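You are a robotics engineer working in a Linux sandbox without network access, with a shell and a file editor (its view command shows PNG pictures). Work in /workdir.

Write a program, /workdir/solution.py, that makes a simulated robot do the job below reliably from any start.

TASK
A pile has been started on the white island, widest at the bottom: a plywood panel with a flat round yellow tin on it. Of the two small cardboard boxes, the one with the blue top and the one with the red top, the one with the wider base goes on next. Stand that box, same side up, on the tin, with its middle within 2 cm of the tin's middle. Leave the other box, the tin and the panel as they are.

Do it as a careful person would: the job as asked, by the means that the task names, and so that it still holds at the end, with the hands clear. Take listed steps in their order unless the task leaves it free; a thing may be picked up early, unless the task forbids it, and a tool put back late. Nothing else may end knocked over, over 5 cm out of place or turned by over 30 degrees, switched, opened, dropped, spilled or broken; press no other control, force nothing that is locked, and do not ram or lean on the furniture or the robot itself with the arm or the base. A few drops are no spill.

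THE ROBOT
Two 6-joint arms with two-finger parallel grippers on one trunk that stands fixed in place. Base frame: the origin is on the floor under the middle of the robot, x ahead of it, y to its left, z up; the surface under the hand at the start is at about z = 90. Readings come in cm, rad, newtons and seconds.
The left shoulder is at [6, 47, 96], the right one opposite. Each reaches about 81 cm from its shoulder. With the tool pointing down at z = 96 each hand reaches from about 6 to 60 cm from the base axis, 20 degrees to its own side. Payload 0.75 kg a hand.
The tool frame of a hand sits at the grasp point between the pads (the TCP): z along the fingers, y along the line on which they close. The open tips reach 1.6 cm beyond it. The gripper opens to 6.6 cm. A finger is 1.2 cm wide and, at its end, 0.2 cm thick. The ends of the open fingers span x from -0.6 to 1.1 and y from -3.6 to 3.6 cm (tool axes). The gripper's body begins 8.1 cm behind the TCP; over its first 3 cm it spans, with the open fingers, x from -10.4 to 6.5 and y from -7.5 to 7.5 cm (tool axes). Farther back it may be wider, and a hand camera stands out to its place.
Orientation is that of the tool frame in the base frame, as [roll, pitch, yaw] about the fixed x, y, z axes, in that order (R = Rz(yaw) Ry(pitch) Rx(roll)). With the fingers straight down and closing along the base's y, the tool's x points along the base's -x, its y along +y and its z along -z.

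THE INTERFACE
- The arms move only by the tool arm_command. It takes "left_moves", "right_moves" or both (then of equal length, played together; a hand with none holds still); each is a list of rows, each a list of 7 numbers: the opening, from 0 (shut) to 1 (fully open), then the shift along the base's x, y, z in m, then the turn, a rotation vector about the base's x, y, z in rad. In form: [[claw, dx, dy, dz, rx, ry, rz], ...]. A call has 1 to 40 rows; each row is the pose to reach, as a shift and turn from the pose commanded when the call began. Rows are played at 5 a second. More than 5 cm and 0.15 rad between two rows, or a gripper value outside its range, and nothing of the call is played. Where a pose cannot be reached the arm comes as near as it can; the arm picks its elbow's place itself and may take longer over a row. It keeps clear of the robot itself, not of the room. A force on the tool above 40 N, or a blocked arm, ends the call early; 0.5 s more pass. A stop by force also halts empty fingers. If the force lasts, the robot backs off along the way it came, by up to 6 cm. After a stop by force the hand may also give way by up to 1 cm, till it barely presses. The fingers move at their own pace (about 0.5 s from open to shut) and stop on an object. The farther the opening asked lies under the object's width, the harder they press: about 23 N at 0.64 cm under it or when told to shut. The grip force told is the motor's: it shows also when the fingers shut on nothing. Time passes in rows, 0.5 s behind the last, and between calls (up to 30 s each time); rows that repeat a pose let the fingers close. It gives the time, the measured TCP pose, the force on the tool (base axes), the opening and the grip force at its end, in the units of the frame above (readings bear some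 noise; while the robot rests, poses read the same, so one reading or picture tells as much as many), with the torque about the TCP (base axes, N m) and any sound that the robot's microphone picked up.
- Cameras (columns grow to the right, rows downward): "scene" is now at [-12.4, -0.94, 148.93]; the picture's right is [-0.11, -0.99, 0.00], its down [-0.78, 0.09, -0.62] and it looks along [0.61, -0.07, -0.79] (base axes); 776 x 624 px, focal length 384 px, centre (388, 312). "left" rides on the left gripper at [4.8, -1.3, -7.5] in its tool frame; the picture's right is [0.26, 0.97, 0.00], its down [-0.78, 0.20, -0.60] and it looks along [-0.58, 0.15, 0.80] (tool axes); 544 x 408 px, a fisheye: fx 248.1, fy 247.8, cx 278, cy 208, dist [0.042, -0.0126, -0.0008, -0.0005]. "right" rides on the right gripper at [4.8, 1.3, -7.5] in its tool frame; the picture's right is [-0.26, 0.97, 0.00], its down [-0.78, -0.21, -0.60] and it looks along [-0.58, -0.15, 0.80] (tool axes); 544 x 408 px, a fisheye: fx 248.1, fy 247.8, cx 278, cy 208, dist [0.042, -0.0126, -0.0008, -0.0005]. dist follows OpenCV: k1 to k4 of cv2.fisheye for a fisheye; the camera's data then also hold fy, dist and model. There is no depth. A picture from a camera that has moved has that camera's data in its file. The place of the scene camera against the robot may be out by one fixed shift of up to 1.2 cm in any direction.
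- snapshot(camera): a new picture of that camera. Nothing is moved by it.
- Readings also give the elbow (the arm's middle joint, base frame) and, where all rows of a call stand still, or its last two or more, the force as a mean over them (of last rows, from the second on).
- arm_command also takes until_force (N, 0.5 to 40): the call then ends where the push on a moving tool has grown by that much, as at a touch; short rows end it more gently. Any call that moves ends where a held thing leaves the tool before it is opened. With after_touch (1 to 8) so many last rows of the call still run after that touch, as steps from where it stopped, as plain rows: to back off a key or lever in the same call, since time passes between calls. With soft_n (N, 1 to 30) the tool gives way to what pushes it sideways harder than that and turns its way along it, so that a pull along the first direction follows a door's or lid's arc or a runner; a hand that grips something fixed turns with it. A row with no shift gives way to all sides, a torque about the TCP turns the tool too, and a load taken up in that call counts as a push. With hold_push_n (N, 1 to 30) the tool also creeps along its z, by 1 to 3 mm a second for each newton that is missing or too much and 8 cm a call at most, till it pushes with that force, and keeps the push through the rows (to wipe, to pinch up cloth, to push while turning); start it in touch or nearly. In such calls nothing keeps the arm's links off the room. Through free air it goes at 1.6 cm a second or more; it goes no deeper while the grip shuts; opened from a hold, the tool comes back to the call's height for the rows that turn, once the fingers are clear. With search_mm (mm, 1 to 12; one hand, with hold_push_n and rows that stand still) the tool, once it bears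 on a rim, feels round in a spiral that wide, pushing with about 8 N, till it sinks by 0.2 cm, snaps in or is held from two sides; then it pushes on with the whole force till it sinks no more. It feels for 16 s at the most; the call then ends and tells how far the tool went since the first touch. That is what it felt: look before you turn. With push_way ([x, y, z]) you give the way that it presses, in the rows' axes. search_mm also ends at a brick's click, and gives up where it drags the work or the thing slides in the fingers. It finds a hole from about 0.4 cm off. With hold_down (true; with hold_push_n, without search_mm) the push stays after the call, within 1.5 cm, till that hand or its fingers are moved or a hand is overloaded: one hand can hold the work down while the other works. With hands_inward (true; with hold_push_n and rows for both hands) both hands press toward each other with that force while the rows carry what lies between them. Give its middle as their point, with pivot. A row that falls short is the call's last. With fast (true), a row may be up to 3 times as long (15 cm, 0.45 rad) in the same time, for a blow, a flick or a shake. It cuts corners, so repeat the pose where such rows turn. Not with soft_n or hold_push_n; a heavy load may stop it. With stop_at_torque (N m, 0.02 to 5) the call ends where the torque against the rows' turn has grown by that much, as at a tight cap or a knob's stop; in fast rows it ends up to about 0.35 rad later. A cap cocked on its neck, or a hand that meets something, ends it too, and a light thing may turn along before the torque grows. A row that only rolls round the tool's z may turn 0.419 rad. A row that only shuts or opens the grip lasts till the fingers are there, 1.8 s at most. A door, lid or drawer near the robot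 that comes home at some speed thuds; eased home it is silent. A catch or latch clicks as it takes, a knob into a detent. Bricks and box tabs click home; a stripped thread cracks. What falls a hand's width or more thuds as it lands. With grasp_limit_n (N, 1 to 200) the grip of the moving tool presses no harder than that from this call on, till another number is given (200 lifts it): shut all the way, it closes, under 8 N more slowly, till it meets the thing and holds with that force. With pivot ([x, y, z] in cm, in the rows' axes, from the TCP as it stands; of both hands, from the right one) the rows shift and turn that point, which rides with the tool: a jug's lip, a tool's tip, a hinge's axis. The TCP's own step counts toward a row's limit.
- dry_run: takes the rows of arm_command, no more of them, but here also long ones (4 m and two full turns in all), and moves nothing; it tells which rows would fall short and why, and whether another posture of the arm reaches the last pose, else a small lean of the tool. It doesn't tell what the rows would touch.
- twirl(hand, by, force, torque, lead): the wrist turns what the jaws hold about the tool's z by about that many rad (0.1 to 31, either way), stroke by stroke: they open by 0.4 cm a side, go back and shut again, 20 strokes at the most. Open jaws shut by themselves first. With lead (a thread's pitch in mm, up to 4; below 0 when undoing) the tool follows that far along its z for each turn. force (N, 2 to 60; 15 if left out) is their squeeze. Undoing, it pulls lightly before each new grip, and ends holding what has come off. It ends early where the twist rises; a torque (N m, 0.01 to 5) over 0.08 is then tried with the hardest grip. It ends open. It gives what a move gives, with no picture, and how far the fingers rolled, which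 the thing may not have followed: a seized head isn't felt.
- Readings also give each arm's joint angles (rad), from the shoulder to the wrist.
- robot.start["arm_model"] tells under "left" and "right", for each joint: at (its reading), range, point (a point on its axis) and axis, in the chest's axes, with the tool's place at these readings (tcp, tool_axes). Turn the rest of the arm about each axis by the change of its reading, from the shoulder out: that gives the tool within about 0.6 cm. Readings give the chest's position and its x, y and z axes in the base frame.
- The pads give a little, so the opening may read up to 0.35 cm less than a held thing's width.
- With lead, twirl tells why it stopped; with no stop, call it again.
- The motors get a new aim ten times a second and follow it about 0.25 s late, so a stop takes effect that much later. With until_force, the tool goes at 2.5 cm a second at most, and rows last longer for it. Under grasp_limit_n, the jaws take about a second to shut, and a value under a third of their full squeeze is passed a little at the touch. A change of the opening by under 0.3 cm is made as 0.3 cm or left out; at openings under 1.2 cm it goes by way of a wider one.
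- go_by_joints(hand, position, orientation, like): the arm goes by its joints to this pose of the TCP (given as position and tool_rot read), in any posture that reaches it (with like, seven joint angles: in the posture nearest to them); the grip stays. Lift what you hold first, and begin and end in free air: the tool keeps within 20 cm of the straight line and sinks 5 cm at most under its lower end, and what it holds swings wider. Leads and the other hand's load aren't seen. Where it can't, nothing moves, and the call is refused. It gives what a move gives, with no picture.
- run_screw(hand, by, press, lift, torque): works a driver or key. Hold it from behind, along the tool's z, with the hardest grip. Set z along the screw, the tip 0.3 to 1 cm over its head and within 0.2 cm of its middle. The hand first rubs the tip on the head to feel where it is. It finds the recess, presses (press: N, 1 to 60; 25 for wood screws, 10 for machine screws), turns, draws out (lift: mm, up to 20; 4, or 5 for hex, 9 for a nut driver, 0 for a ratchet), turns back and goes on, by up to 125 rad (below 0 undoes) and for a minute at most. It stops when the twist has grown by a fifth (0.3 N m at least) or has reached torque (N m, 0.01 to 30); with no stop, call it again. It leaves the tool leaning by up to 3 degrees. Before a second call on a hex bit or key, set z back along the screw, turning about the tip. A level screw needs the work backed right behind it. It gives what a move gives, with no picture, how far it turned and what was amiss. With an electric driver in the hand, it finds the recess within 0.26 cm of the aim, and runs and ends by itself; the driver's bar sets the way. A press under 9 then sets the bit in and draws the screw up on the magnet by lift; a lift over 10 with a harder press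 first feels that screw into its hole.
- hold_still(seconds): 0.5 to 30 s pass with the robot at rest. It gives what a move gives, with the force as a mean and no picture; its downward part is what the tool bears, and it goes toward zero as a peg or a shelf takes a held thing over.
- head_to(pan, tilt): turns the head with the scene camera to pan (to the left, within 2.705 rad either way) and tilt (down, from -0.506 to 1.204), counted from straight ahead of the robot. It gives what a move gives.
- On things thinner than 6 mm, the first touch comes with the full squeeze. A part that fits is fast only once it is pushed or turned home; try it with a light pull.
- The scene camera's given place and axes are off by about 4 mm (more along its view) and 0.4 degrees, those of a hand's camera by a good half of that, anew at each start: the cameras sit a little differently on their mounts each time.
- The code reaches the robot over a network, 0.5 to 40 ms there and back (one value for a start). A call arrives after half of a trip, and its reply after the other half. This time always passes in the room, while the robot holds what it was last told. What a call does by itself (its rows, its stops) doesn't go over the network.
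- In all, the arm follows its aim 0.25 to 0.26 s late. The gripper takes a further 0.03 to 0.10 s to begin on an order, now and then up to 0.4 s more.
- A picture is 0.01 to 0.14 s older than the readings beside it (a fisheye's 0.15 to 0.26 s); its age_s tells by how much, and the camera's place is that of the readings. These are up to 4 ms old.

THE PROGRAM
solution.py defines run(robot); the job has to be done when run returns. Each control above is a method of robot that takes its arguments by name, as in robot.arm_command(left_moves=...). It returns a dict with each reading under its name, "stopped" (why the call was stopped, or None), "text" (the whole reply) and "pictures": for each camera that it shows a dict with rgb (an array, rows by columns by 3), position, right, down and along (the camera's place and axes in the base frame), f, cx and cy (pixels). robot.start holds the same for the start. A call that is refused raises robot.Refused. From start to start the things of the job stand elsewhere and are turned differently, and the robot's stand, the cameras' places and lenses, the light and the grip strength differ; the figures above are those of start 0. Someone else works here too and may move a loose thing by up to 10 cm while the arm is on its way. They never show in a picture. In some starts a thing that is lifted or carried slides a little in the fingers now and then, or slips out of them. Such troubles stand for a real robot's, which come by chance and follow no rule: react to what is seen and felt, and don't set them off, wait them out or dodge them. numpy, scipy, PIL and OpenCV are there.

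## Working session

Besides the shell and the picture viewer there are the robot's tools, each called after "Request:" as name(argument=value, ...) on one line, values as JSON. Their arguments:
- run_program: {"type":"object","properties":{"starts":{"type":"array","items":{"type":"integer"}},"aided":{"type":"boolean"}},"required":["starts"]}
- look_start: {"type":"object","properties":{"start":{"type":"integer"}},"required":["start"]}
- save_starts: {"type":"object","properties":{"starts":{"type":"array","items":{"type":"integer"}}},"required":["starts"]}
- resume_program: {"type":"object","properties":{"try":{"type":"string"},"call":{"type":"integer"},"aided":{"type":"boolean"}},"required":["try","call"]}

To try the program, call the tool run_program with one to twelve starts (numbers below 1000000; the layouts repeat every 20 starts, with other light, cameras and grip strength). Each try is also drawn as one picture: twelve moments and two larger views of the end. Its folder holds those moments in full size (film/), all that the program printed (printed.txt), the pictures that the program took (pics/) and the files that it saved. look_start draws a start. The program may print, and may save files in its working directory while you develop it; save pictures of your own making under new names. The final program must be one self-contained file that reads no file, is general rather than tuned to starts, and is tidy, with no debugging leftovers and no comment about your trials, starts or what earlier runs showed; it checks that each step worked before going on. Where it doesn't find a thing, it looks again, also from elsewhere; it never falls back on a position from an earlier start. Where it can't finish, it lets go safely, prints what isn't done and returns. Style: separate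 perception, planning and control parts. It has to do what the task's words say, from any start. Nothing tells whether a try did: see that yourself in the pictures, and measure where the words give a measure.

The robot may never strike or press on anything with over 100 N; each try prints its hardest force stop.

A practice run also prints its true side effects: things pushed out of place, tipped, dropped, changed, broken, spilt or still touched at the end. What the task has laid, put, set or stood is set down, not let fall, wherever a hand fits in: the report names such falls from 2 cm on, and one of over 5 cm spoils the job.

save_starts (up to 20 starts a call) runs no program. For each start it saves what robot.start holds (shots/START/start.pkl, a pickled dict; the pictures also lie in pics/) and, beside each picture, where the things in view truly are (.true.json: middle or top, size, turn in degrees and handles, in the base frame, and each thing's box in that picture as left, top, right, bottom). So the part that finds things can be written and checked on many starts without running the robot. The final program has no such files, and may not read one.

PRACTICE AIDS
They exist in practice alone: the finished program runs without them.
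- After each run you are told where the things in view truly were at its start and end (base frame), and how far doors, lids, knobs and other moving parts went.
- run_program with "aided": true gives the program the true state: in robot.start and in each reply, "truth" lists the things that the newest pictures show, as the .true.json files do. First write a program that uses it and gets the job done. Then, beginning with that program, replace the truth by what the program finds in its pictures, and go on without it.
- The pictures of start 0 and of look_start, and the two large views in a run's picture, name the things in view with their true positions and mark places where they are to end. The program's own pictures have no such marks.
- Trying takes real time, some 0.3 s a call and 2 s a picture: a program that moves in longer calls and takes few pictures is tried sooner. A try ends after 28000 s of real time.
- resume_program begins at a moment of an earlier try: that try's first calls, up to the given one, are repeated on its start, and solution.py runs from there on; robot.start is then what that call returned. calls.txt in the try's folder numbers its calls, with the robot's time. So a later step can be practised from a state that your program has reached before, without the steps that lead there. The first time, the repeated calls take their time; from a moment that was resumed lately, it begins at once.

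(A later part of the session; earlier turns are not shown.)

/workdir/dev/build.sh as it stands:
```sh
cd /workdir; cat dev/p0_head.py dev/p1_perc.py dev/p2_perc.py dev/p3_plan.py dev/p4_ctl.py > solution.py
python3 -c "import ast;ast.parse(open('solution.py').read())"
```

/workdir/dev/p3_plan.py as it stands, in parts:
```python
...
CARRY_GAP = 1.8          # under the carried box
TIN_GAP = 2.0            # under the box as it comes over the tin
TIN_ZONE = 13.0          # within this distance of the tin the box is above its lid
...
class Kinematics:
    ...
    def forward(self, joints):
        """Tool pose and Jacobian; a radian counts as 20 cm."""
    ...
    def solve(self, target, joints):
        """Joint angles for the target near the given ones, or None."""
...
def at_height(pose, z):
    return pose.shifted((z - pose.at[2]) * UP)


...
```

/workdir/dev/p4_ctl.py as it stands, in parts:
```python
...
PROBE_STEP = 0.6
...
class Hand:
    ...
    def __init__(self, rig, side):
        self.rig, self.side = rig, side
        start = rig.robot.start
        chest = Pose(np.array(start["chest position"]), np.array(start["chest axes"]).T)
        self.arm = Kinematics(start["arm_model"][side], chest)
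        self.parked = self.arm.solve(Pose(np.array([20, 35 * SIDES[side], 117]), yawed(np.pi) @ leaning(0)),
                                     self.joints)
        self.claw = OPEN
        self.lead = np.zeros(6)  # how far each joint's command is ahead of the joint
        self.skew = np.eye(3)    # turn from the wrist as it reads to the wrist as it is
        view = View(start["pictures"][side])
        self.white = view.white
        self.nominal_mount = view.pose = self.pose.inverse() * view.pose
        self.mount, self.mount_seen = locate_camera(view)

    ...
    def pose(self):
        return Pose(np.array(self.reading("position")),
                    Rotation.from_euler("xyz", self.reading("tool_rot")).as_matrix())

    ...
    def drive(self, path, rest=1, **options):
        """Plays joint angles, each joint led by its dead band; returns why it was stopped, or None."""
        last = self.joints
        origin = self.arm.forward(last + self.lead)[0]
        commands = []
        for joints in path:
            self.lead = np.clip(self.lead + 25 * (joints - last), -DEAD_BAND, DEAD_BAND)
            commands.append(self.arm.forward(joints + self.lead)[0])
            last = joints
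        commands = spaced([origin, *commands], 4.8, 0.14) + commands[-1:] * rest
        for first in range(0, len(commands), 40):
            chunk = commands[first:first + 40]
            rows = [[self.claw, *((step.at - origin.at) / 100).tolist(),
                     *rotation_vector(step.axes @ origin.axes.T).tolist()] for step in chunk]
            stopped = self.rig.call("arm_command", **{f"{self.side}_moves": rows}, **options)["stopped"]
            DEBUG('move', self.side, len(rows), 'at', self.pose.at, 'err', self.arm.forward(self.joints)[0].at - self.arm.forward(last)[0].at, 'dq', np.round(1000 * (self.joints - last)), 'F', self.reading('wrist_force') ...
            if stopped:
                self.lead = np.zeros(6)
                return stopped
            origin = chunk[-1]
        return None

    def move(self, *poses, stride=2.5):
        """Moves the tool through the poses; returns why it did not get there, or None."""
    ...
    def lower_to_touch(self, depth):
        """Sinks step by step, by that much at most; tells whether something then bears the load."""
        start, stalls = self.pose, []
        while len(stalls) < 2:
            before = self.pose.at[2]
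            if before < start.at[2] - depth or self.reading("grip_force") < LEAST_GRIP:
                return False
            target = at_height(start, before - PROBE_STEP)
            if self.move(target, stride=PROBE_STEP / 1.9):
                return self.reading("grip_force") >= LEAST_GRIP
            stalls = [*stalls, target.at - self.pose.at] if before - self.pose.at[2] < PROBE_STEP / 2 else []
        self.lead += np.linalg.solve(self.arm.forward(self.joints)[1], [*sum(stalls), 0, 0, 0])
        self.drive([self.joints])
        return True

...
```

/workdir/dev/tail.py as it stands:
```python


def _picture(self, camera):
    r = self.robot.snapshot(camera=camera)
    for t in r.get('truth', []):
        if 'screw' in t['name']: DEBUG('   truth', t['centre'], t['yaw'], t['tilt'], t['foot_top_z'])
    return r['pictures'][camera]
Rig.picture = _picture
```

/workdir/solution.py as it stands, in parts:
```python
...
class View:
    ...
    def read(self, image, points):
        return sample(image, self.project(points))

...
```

Request:
run_program(starts=[14,8,5,1], aided=true)

```text
start 14: the program ran to its end; ended at 59 s after 46 calls; force stops 0; side effects: none; picture: runs/006_start14/film.png
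truly, at the start (base frame, cm): 16 mm screw box middle [27.5, -17.6, 92.5], turned -45.0 degrees; wax tin middle [24.7, 8.5, 92.2], turned -135.0 degrees; staple gun lever middle [45.9, -21.0, 103.0], turned to -0.0 degrees (shut 0.0, open 22.0); staple gun middle [44.9, -20.1, 95.5], turned -132.0 degrees; plywood back middle [24.7, 8.5, 90.6], turned -43.0 degrees; moisture meter switch middle [33.1, 21.8, 94.1], turned to 0.0 degrees (shut 0.0, open 90.0); plywood cleat middle [37.8, -3.9, 90.9], turned -138.0 degrees; moisture meter middle [35.9, 19.3, 91.4], turned -132.0 degrees; cover cap box middle [5.7, 0.0, 94.2], turned -135.0 degrees; clamp carton middle [51.1, 31.8, 95.5], turned -60.0 degrees; oak rail middle [64.0, -39.2, 90.9], turned -47.0 degrees; cordless drill middle [72.1, 0.0, 99.6], turned 41.0 degrees
truly, at the end (base frame, cm): 16 mm screw box middle [23.9, 9.0, 95.6], turned 33.0 degrees; wax tin middle [24.7, 8.5, 92.2], turned -135.0 degrees; moisture meter switch middle [33.1, 21.8, 94.1], turned to 0.0 degrees (shut 0.0, open 90.0); staple gun lever middle [45.9, -21.0, 103.0], turned to -0.0 degrees (shut 0.0, open 22.0); moisture meter middle [35.9, 19.3, 91.4], turned -132.0 degrees; staple gun middle [44.9, -20.1, 95.5], turned -132.0 degrees; plywood back middle [24.7, 8.5, 90.6], turned -43.0 degrees; clamp carton middle [51.1, 31.8, 95.5], turned -60.0 degrees; cover cap box middle [5.7, 0.0, 94.2], turned -135.0 degrees
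truly, parts that move: staple gun lever turns from 0 (shut) to 22 (open) degrees: -0 at the start, -0 to -0 on the way, -0 at the end; moisture meter switch turns from 0 (shut) to 90 (open) degrees: 0 at the start, 0 to 0 on the way, 0 at the end
The blue box has the wider base: 8.4 x 6.0 cm against 7.0 x 4.5 cm.
The box slid 2.4 cm in the fingers.
Done: the box stands on the tin, 0.9 cm from its middle.

start 8: the program ran to its end; ended at 50 s after 43 calls; force stops 0; side effects: none; picture: runs/006_start8/film.png
truly, at the start (base frame, cm): 16 mm screw box middle [24.7, -6.8, 92.5], turned -45.0 degrees; wax tin middle [24.7, 15.6, 92.2], turned -135.0 degrees; staple gun lever middle [45.9, -14.0, 103.0], turned to -0.0 degrees (shut 0.0, open 22.0); moisture meter switch middle [33.1, 28.9, 94.1], turned to 0.0 degrees (shut 0.0, open 90.0); plywood cleat middle [37.8, 3.2, 90.9], turned -138.0 degrees; staple gun middle [44.9, -13.1, 95.5], turned -132.0 degrees; plywood back middle [24.7, 15.6, 90.6], turned -43.0 degrees; moisture meter middle [35.9, 26.4, 91.4], turned -132.0 degrees; cover cap box middle [5.7, 7.1, 94.2], turned -135.0 degrees; clamp carton middle [51.1, 38.8, 95.5], turned -60.0 degrees; cordless drill middle [72.1, 7.0, 99.6], turned 41.0 degrees; drill trigger middle [72.8, 6.2, 101.8], slid to -0.0 (shut 0.0, open 1.2)
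truly, at the end (base frame, cm): 16 mm screw box middle [25.0, 15.4, 95.6], turned -89.0 degrees; wax tin middle [24.7, 15.6, 92.2], turned -135.0 degrees; moisture meter switch middle [33.1, 28.9, 94.1], turned to 0.0 degrees (shut 0.0, open 90.0); moisture meter middle [35.9, 26.4, 91.4], turned -132.0 degrees; plywood back middle [24.7, 15.6, 90.6], turned -43.0 degrees; staple gun lever middle [45.9, -14.0, 103.0], turned to -0.0 degrees (shut 0.0, open 22.0); clamp carton middle [51.1, 38.8, 95.5], turned -60.0 degrees; cover cap box middle [5.7, 7.1, 94.2], turned -135.0 degrees; staple gun middle [44.9, -13.1, 95.5], turned -132.0 degrees
truly, parts that move: staple gun lever turns from 0 (shut) to 22 (open) degrees: -0 at the start, -0 to -0 on the way, -0 at the end; moisture meter switch turns from 0 (shut) to 90 (open) degrees: 0 at the start, 0 to 0 on the way, 0 at the end; drill trigger slides from 0 (shut) to 12 (open) mm: -0 at the start, -0 to -0 on the way, -0 at the end
The blue box has the wider base: 8.6 x 6.1 cm against 7.1 x 4.6 cm.
Done: the box stands on the tin, 0.3 cm from its middle.

start 5: the program ran to its end; ended at 69 s after 58 calls; force stops 0; side effects: none; picture: runs/006_start5/film.png
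truly, at the start (base frame, cm): 16 mm screw box middle [13.9, -10.2, 92.5], turned -45.0 degrees; wax tin middle [31.8, 8.5, 92.2], turned -135.0 degrees; plywood back middle [31.8, 8.5, 90.6], turned -43.0 degrees; staple gun lever middle [52.9, -21.0, 103.0], turned to -0.0 degrees (shut 0.0, open 22.0); cover cap box middle [12.7, 0.0, 94.2], turned -135.0 degrees; moisture meter switch middle [40.2, 21.8, 94.1], turned to 0.0 degrees (shut 0.0, open 90.0); staple gun middle [51.9, -20.1, 95.5], turned -132.0 degrees; moisture meter middle [43.0, 19.3, 91.4], turned -132.0 degrees; plywood cleat middle [44.9, -3.9, 90.9], turned -138.0 degrees; clamp carton middle [58.1, 31.8, 95.5], turned -60.0 degrees
truly, at the end (base frame, cm): 16 mm screw box middle [32.0, 8.4, 95.6], turned -87.0 degrees; wax tin middle [31.8, 8.5, 92.2], turned -135.0 degrees; moisture meter switch middle [40.2, 21.8, 94.1], turned to 0.0 degrees (shut 0.0, open 90.0); moisture meter middle [43.0, 19.3, 91.4], turned -132.0 degrees; staple gun lever middle [52.9, -21.0, 103.0], turned to -0.0 degrees (shut 0.0, open 22.0); plywood back middle [31.8, 8.5, 90.6], turned -43.0 degrees; staple gun middle [51.9, -20.1, 95.5], turned -132.0 degrees; cover cap box middle [12.7, 0.0, 94.2], turned -135.0 degrees
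truly, parts that move: staple gun lever turns from 0 (shut) to 22 (open) degrees: -0 at the start, -0 to -0 on the way, -0 at the end; moisture meter switch turns from 0 (shut) to 90 (open) degrees: 0 at the start, 0 to 0 on the way, 0 at the end
The blue box has the wider base: 8.4 x 6.0 cm against 7.1 x 4.5 cm.
Setback: the box is not where it was seen.
Done: the box stands on the tin, 0.2 cm from its middle.

start 1: the program ran to its end; ended at 52 s after 47 calls; force stops 0; side effects: none; picture: runs/006_start1/film.png
truly, at the start (base frame, cm): 16 mm screw box middle [17.9, -22.4, 92.5], turned -45.0 degrees; wax tin middle [28.3, 4.9, 92.2], turned -135.0 degrees; plywood back middle [28.3, 4.9, 90.6], turned -43.0 degrees; moisture meter switch middle [36.7, 18.3, 94.1], turned to 0.0 degrees (shut 0.0, open 90.0); moisture meter middle [39.4, 15.8, 91.4], turned -132.0 degrees; plywood cleat middle [41.4, -7.4, 90.9], turned -138.0 degrees; staple gun lever middle [49.4, -24.6, 103.0], turned to -0.0 degrees (shut 0.0, open 22.0); cover cap box middle [9.2, -3.5, 94.2], turned -135.0 degrees; staple gun middle [48.4, -23.7, 95.5], turned -132.0 degrees; clamp carton middle [54.6, 28.2, 95.5], turned -60.0 degrees
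truly, at the end (base frame, cm): 16 mm screw box middle [27.8, 4.6, 95.6], turned -87.0 degrees; wax tin middle [28.3, 5.0, 92.2], turned -135.0 degrees; moisture meter switch middle [36.7, 18.3, 94.1], turned to 0.0 degrees (shut 0.0, open 90.0); staple gun lever middle [49.4, -24.6, 103.0], turned to -0.0 degrees (shut 0.0, open 22.0); moisture meter middle [39.4, 15.8, 91.4], turned -132.0 degrees; staple gun middle [48.4, -23.7, 95.5], turned -132.0 degrees; cover cap box middle [9.2, -3.5, 94.2], turned -135.0 degrees; plywood back middle [28.3, 4.9, 90.6], turned -43.0 degrees; clamp carton middle [54.6, 28.2, 95.5], turned -60.0 degrees; plywood cleat middle [41.4, -7.4, 90.9], turned -138.0 degrees
truly, parts that move: moisture meter switch turns from 0 (shut) to 90 (open) degrees: 0 at the start, 0 to 0 on the way, 0 at the end; staple gun lever turns from 0 (shut) to 22 (open) degrees: -0 at the start, -0 to -0 on the way, -0 at the end
The blue box has the wider base: 8.5 x 6.0 cm against 7.0 x 4.5 cm.
Done: the box stands on the tin, 0.6 cm from its middle.
```

```bash
cd /workdir && cut -c1-190 runs/006_start14/debug.txt
```

```text
move right 9 at [ 19.7  -35.02 117.6 ] err [-0.29 -0.02  0.6 ] dq [  8.  -4. -19.   1.  15.   9.] F [7.6, 6.5, 8.9] w 6.6 0.1 t 2.6 
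move left 15 at [ 20.06  35.23 117.75] err [0.06 0.26 0.72] dq [-21.   2. -28.   8.  20. -20.] F [6.2, -6.9, 8.9] w 6.6 0.2 t 6.1 
   truth [27.5, -17.6, 92.5] -45.0 0 [90.0, 95.0]
found [array([ 26.75, -17.36,  94.9 ,   8.37,   5.98]), array([ 4.9 ,  0.17, 98.2 ,  7.01,  4.54])] Tin(top=array([23.81,  8.83, 93.2 ]), radius=np.float64(3.9855221092885826))
survey [ 26.75 -17.36  94.9 ] yaw 135 [8.37 5.98 4.9 ] other [ 4.9   0.17 98.2 ] tin [23.81  8.83 93.2 ] True
plan right [-44.66  26.    35.34] cost 9.5 z 98.7
move right 25 at [ 26.46 -16.54 106.02] err [ 0.24  0.28 -0.61] dq [ -9.  27. -15.  10.   7. -19.] F [6.4, 18.0, 6.3] w 6.6 0.1 t 14.9 
   truth [27.5, -17.6, 92.5] -45.0 0 [90.0, 95.0]
unmoved [0.01 0.01 0.  ]
   truth [27.5, -17.6, 92.5] -45.0 0 [90.0, 95.0]
sight -0.59 -0.52 11.82 [-3.41  0.93 -1.25] box by arm [ 27.75 -17.14  95.44] skew [-0.71  1.83  0.  ]
move right 5 at [ 27.05 -16.8  100.44] err [-0.11 -0.19 -0.07] dq [-1. -6. 10.  3. -4.  8.] F [1.5, 4.3, 5.9] w 6.6 0.0 t 16.9 
   truth [27.5, -17.6, 92.5] -45.0 0 [90.0, 95.0]
sight 0.19 -0.29 6.41 [ 0.34  0.31 -1.  ] box by arm [ 27.67 -16.99  95.27] skew [-0.52  1.83  0.  ]
move right 7 at [ 27.15 -16.5   97.97] err [ 0.09 -0.07  0.17] dq [-4. -5. -0.  1. -1.  0.] F [0.8, 1.8, 7.1] w 6.6 0.1 t 18.9 
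   truth [27.5, -17.6, 92.5] -45.0 0 [90.0, 95.0]
sight 0.16 0.02 3.95 [-0.05  0.35 -0.32] box by arm [ 27.59 -16.93  95.26] skew [-0.61  2.02  0.  ]
move right 5 at [ 27.03 -16.42  96.3 ] err [ 0.03  0.01 -0.19] dq [-1.  2.  3.  1. -6.  1.] F [0.7, 3.0, 6.5] w 6.6 0.0 t 20.5 
   truth [27.5, -17.6, 92.5] -45.0 0 [90.0, 95.0]
sight 0.09 -0.00 2.33 [-0.11  0.38 -0.12] box by arm [ 27.53 -16.88  95.22] skew [-0.57  2.31  0.  ]
move right 5 at [ 26.94 -16.41  94.65] err [-0.07 -0.05 -0.1 ] dq [ 2.  4. -0. -1.  5.  1.] F [-1.0, -1.7, 3.6] w 6.6 0.1 t 22.0 
   truth [27.5, -17.6, 92.5] -45.0 0 [90.0, 95.0]
sight 0.05 -0.08 0.76 [-0.07 -0.32 -0.03] box by arm [ 27.54 -16.84  95.14] skew [-0.32  2.14  0.  ]
move right 3 at [ 26.94 -16.39  93.93] err [-0.03 -0.04  0.03] dq [ 1. -4.  5. -2. -4. -1.] F [-0.3, 3.5, 7.0] w 6.6 0.1 t 23.2 
   truth [27.5, -17.6, 92.5] -45.0 0 [90.0, 95.0]
sight 0.06 -0.09 0.02 [ 0.06 -0.21  0.1 ] box by arm [ 27.53 -16.81  95.17] skew [-0.58  1.97  0.  ]
move right 5 at [ 26.96 -16.4   93.87] err [ 0.04 -0.02 -0.07] dq [-2.  0.  2.  1. -4.  1.] F [1.1, 4.1, 5.7] w 5.9 13.4 t 25.0 
   truth [27.5, -17.7, 92.5] -45.0 0 [90.0, 95.0]
move right 5 at [ 26.97 -16.26  97.3 ] err [-0.05  0.11 -0.4 ] dq [ 0. 16. -7.  4.  7. -4.] F [-0.9, -1.2, -12.5] w 5.9 13.9 t 27.1 
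   truth [27.4, -17.6, 93.5] -47.0 1 [91.0, 96.1]
hold [-0.12  0.02  2.37] [-0.36  0.15 -0.44]
   truth [27.4, -17.6, 93.5] -47.0 1 [91.0, 96.1]
move right 15 at [ 27.27 -11.06 100.07] err [ 0.04 -0.07 -0.03] dq [-11.   1.  -7.  25.   4. -21.] F [5.6, 19.2, 0.2] w 5.9 13.8 t 30.8 
   truth [28.1, -11.7, 96.1] 0.0 3 [93.4, 98.9]
hold [ 0.01 -0.01 -0.  ] [ 0.69 -0.05 -0.05]
   truth [28.1, -11.7, 96.1] 0.0 3 [93.4, 98.9]
move right 13 at [ 26.46  -3.8  101.17] err [-0.16  0.03  0.08] dq [ -8.  -1.  -5.  35.   4. -20.] F [-5.2, -16.2, -8.2] w 5.9 14.1 t 34.1 
   truth [27.2, -3.8, 97.3] 33.0 5 [94.4, 100.2]
hold [-0.01 -0.    0.01] [-0.12 -0.38 -0.09]
   truth [27.2, -3.8, 97.3] 33.0 5 [94.4, 100.2]
move right 9 at [ 23.04   9.17 100.91] err [ 0.2  -0.02 -0.61] dq [-3.  6. 10. -4. -9. -3.] F [-5.0, -28.3, -10.9] w 5.9 13.5 t 36.6 
   truth [24.0, 9.1, 97.0] 34.0 3 [94.3, 99.7]
hold [ 0.01 -0.    0.04] [-0.39  0.31  0.15]
   truth [24.0, 9.1, 97.0] 34.0 3 [94.3, 99.7]
   truth [24.0, 9.1, 97.0] 34.0 3 [94.3, 99.7]
miss arm [24.03  8.83 99.52] scene None tin [23.81  8.83 93.2 ]
move right 3 at [ 22.99   9.24 100.62] err [-0.07  0.08  0.36] dq [  2.   1. -12.  -1.   8.   0.] F [2.3, 9.2, 4.8] w 5.9 14.2 t 38.0 
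move right 3 at [23.18  9.19 99.71] err [ 0.12  0.04 -0.34] dq [ -0.   1.  10.  -6. -13.   3.] F [3.4, 23.0, 5.6] w 5.9 13.6 t 39.1 
move right 3 at [23.15  9.18 99.69] err [ 0.14 -0.03  0.53] dq [-1. -4. -8. -6.  7. -7.] F [5.8, 25.4, 9.0] w 5.9 14.2 t 40.3 
move right 3 at [23.04  9.31 99.51] err [-0.03  0.19  0.52] dq [  2.  -9.   3.  -5. -14.  -1.] F [2.1, 12.1, 14.3] w 5.9 14.1 t 41.4 
move right 2 at [22.88  9.19 99.5 ] err [-0.19 -0.14 -0.07] dq [  0.  11. -24.  14.  35.  -3.] F [-2.8, -20.9, -5.9] w 5.9 14.4 t 42.3 
   truth [23.9, 9.0, 95.7] 33.0 0 [93.1, 98.2]
hold [ 0.01 -0.   -0.12] [2.47 1.3  0.38]
touched True gap 0.13
   truth [23.9, 9.0, 95.7] 33.0 0 [93.1, 98.2]
miss arm [23.84  8.83 98.23] scene None tin [23.81  8.83 93.2 ]
move right 5 at [22.84  9.19 99.59] err [0.01 0.   0.07] dq [ 0.  2. -6.  0.  6.  0.] F [-2.6, -16.8, -3.0] w 6.6 0.0 t 44.0 
move right 6 at [ 22.88   9.44 104.77] err [-0.04  0.27  0.17] dq [ -0.   8. -19.   5.   3.  -6.] F [-6.0, -29.6, -11.3] w 6.6 0.1 t 45.7 
move right 6 at [ 20.46   1.33 112.02] err [0.22 0.32 0.09] dq [ -2.  22. -36.  -3.  20.  -3.] F [5.3, 22.7, 8.7] w 6.6 0.1 t 47.5 
move right 40 at [ 21.81 -32.92 118.39] err [1.85 2.08 1.39] dq [  50.  109. -129.  -39.   32. -287.] F [7.1, 8.3, 10.2] w 6.6 0.1 t 56.0 
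move right 5 at [ 20.06 -35.57 118.31] err [ 0.1  -0.56  1.3 ] dq [-25.  34. -70.  -3.  78. -13.] F [5.8, 7.2, 10.0] w 6.6 0.1 t 57.5 
   truth [23.9, 9.0, 95.6] 33.0 0 [93.1, 98.1]
found [array([26.04, 10.16, 94.1 ,  9.11,  6.36]), array([ 4.93,  0.17, 98.1 ,  7.03,  4.54])] Tin(top=array([23.81,  8.83, 93.2 ]), radius=np.float64(3.9855221092885826))
survey [23.12  9.4  98.1 ] yaw 34 [8.37 5.98 4.9 ] other [ 4.93  0.17 98.1 ] tin [23.81  8.83 93.2 ] True
```

```bash
cd /workdir && cut -c1-190 runs/006_start5/debug.txt | head -50
```

```text
move right 10 at [ 19.9  -35.03 117.31] err [-0.09 -0.02  0.32] dq [ -0.  -3. -10.   2.   5.   0.] F [5.3, 7.7, 9.1] w 6.59 0.0 t 2.8 
move left 13 at [ 19.94  35.12 117.72] err [-0.05  0.15  0.76] dq [-11.   0. -28.   7.  18. -12.] F [5.7, -8.1, 8.8] w 6.59 0.1 t 6.0 
   truth [13.9, -10.2, 92.5] -45.0 0 [90.0, 95.0]
found [array([14.26, -9.44, 95.  ,  8.4 ,  6.02]), array([13.33,  0.75, 98.1 ,  7.07,  4.49])] Tin(top=array([32.3 ,  9.36, 93.2 ]), radius=np.float64(3.9610105383410814))
survey [14.26 -9.44 95.  ] yaw 135 [8.4  6.02 5.  ] other [13.33  0.75 98.1 ] tin [32.3   9.36 93.2 ] True
plan right [135.45  37.    90.45] cost 9.5 z 98.8
move right 13 at [ 14.9  -10.04 106.14] err [-0.09  0.07 -0.43] dq [ 12.  10.  -5. -20.   1.  21.] F [0.9, 1.0, 6.2] w 6.59 0.0 t 12.1 
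   truth [13.9, -10.2, 92.5] -45.0 0 [90.0, 95.0]
unmoved [0.02 0.   0.01]
   truth [13.9, -10.2, 92.5] -45.0 0 [90.0, 95.0]
sight 0.46 -1.10 11.68 [-1.09  3.9   2.85] box by arm [ 13.78 -10.49  95.86] skew [-0.77 -3.09  0.  ]
move right 5 at [ 14.4  -11.35 100.55] err [-0.06 -0.16 -0.01] dq [-1. -7.  8.  1. -3. -0.] F [1.5, 2.7, 6.8] w 6.59 0.0 t 14.3 
   truth [8.0, -10.0, 92.5] -45.0 0 [90.0, 95.0]
sight -3.87 -2.97 6.27 [-0.97 -0.88 -0.18] box by arm [ 8.96 -9.8  95.76] skew [ 0.43 -3.22  0.  ]
SETBACK the box is not where it was seen
move right 6 at [ 14.52 -11.26 105.6 ] err [0.14 0.12 0.04] dq [-3.  8. -9.  2.  7. -5.] F [-2.4, 0.9, -9.6] w 6.59 0.0 t 16.1 
move right 4 at [ 14.57 -11.25 112.14] err [ 0.11 -0.    0.1 ] dq [-4. -0. -1.  3.  0.  6.] F [-0.6, -0.3, -9.3] w 6.59 0.0 t 17.5 
move right 17 at [ 19.95 -35.05 117.6 ] err [-0.04 -0.    0.61] dq [-19.  10. -29.  20.  24. -30.] F [0.8, 1.2, -9.3] w 6.59 0.1 t 21.4 
   truth [5.5, -10.0, 92.5] -45.0 0 [90.0, 95.0]
found [array([ 5.81, -9.26, 95.3 ,  8.37,  5.97]), array([13.33,  0.74, 98.1 ,  7.06,  4.48])] Tin(top=array([32.3 ,  9.35, 93.2 ]), radius=np.float64(3.958317551334171))
survey [ 5.92 -9.31 95.  ] yaw 136 [8.4  6.02 5.  ] other [13.33  0.74 98.1 ] tin [32.3   9.35 93.2 ] True
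plan right [135.8  42.   90.8] cost 9.1 z 98.8
move right 13 at [  6.72 -10.02 105.65] err [ 0.1  -0.03 -0.84] dq [  2.  17.   2. -13.   4.   5.] F [1.0, 1.8, 7.2] w 6.59 0.0 t 27.5 
   truth [5.5, -10.0, 92.5] -45.0 0 [90.0, 95.0]
unmoved [0.01 0.05 0.01]
   truth [5.5, -10.0, 92.5] -45.0 0 [90.0, 95.0]
sight 0.28 -0.98 11.33 [-1.95  3.18  2.93] box by arm [  5.52 -10.2   95.81] skew [ 0.5  -3.46  0.  ]
move right 5 at [  6.33 -11.18 100.34] err [ 0.09 -0.25  0.04] dq [ -3. -10.   7.  -7.  -1.   4.] F [0.9, 3.2, 6.2] w 6.59 0.1 t 29.6 
   truth [5.5, -10.0, 92.5] -45.0 0 [90.0, 95.0]
sight -0.21 0.24 6.18 [-0.04  0.75  0.29] box by arm [  5.68 -10.12  95.69] skew [-0.09 -3.78  0.  ]
move right 6 at [  6.33 -10.83  98.05] err [-0.    0.07  0.13] dq [ 2. -4.  0.  1. -6.  8.] F [2.5, 1.6, 7.2] w 6.59 0.1 t 31.5 
   truth [5.5, -10.0, 92.5] -45.0 0 [90.0, 95.0]
sight -0.01 0.07 3.90 [-0.12 -0.21 -0.24] box by arm [  5.7  -10.02  95.7 ] skew [-0.03 -3.74  0.  ]
move right 4 at [  6.26 -10.85  96.59] err [-0.11 -0.09  0.07] dq [ 1. -6.  7.  9. -2. -6.] F [1.0, 1.7, 6.4] w 6.59 0.1 t 32.9 
   truth [5.5, -10.0, 92.5] -45.0 0 [90.0, 95.0]
sight -0.01 0.18 2.46 [-0.03 -0.06  0.02] box by arm [ 5.7  -9.98 95.68] skew [-0.19 -3.78  0.  ]
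move right 5 at [  6.4  -10.56  95.09] err [ 0.03  0.15 -0.02] dq [  2.   7. -10.  -8.   3.   5.] F [1.7, 1.6, 7.0] w 6.59 0.0 t 34.6 
   truth [5.5, -10.0, 92.5] -45.0 0 [90.0, 95.0]
sight 0.07 -0.06 0.96 [ 0.05 -0.02  0.3 ] box by arm [ 5.72 -9.91 95.68] skew [-0.08 -3.7   0.  ]
move right 3 at [  6.26 -10.74  94.12] err [-0.16 -0.04 -0.04] dq [ 4. -1.  4.  4. -3. -5.] F [1.6, 2.3, 6.8] w 6.59 0.0 t 35.8 
   truth [5.5, -10.0, 92.5] -45.0 0 [90.0, 95.0]
sight 0.06 0.16 0.01 [-0.07 -0.35  0.18] box by arm [ 5.73 -9.93 95.66] skew [ 0.19 -3.5   0.  ]
move right 5 at [  6.3  -10.7   94.04] err [-0.02  0.02 -0.06] dq [ 2.  0.  2.  2. -5.  4.] F [2.0, -0.4, 4.3] w 5.92 11.4 t 37.8 
   truth [5.5, -10.1, 92.5] -45.0 0 [90.0, 95.0]
move right 5 at [  6.46 -10.67  97.58] err [ 0.08  0.01 -0.22] dq [-1.  8. -4. -7.  2.  9.] F [-2.1, 0.9, -13.4] w 5.92 11.5 t 39.5 
   truth [5.6, -10.1, 96.0] -42.0 1 [93.5, 98.6]
hold [-0.01  0.   -0.  ] [-0.05  0.14 -0.01]
   truth [5.6, -10.1, 96.0] -42.0 1 [93.5, 98.6]
move right 15 at [ 12.17 -17.92  98.31] err [-0.16 -0.05  0.51] dq [ 14. -19.  -4. -35.  -1.  32.] F [7.8, 10.7, 0.3] w 5.92 10.9 t 43.3 
   truth [12.1, -16.8, 97.2] -86.0 3 [94.5, 100.0]
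```

```bash
cd /workdir && cat > dev/ed.py <<'EOF'
def sub(path, old, new):
    path='/workdir/dev/'+path
    s=open(path).read()
    assert s.count(old)==1, (path, old, s.count(old))
    open(path,'w').write(s.replace(old,new))
EOF
cd dev && python3 - <<'EOF'
from ed import sub
sub('p3_plan.py','TIN_GAP = 2.0 ','TIN_GAP = 2.5 ')
sub('p4_ctl.py','''        self.lead = np.zeros(6)  # how far each joint's command is ahead of the joint
''','''        self.aim = self.joints   # where the last move was to end
        self.lead = np.zeros(6)  # how far each joint's command is ahead of its aim
''')
sub('p4_ctl.py','''        last = self.joints
        origin = self.arm.forward(last + self.lead)[0]
''','''        self.aim = self.joints
        origin = self.arm.forward(self.aim + self.lead)[0]
''')
sub('p4_ctl.py','25 * (joints - last)','25 * (joints - self.aim)')
sub('p4_ctl.py','            last = joints\n','            self.aim = joints\n')
sub('p4_ctl.py','forward(last)[0].at','forward(self.aim)[0].at')
sub('p4_ctl.py','(self.joints - last)','(self.joints - self.aim)')
sub('p4_ctl.py','''            target = at_height(start, before - PROBE_STEP)
            if self.move(target, stride=PROBE_STEP / 1.9):
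''','''            if self.move(at_height(start, before - PROBE_STEP), stride=PROBE_STEP / 1.9):
''')
sub('p4_ctl.py','[*stalls, target.at - self.pose.at]','[*stalls, self.aim - self.joints]')
sub('p4_ctl.py','''        self.lead += np.linalg.solve(self.arm.forward(self.joints)[1], [*sum(stalls), 0, 0, 0])
''','''        # Takes back the part of the command that only presses.
        self.lead = self.lead + sum(stalls)
''')
EOF
cd .. && sh dev/build.sh && cat dev/tail.py >> solution.py
```

```text
(no output)
```

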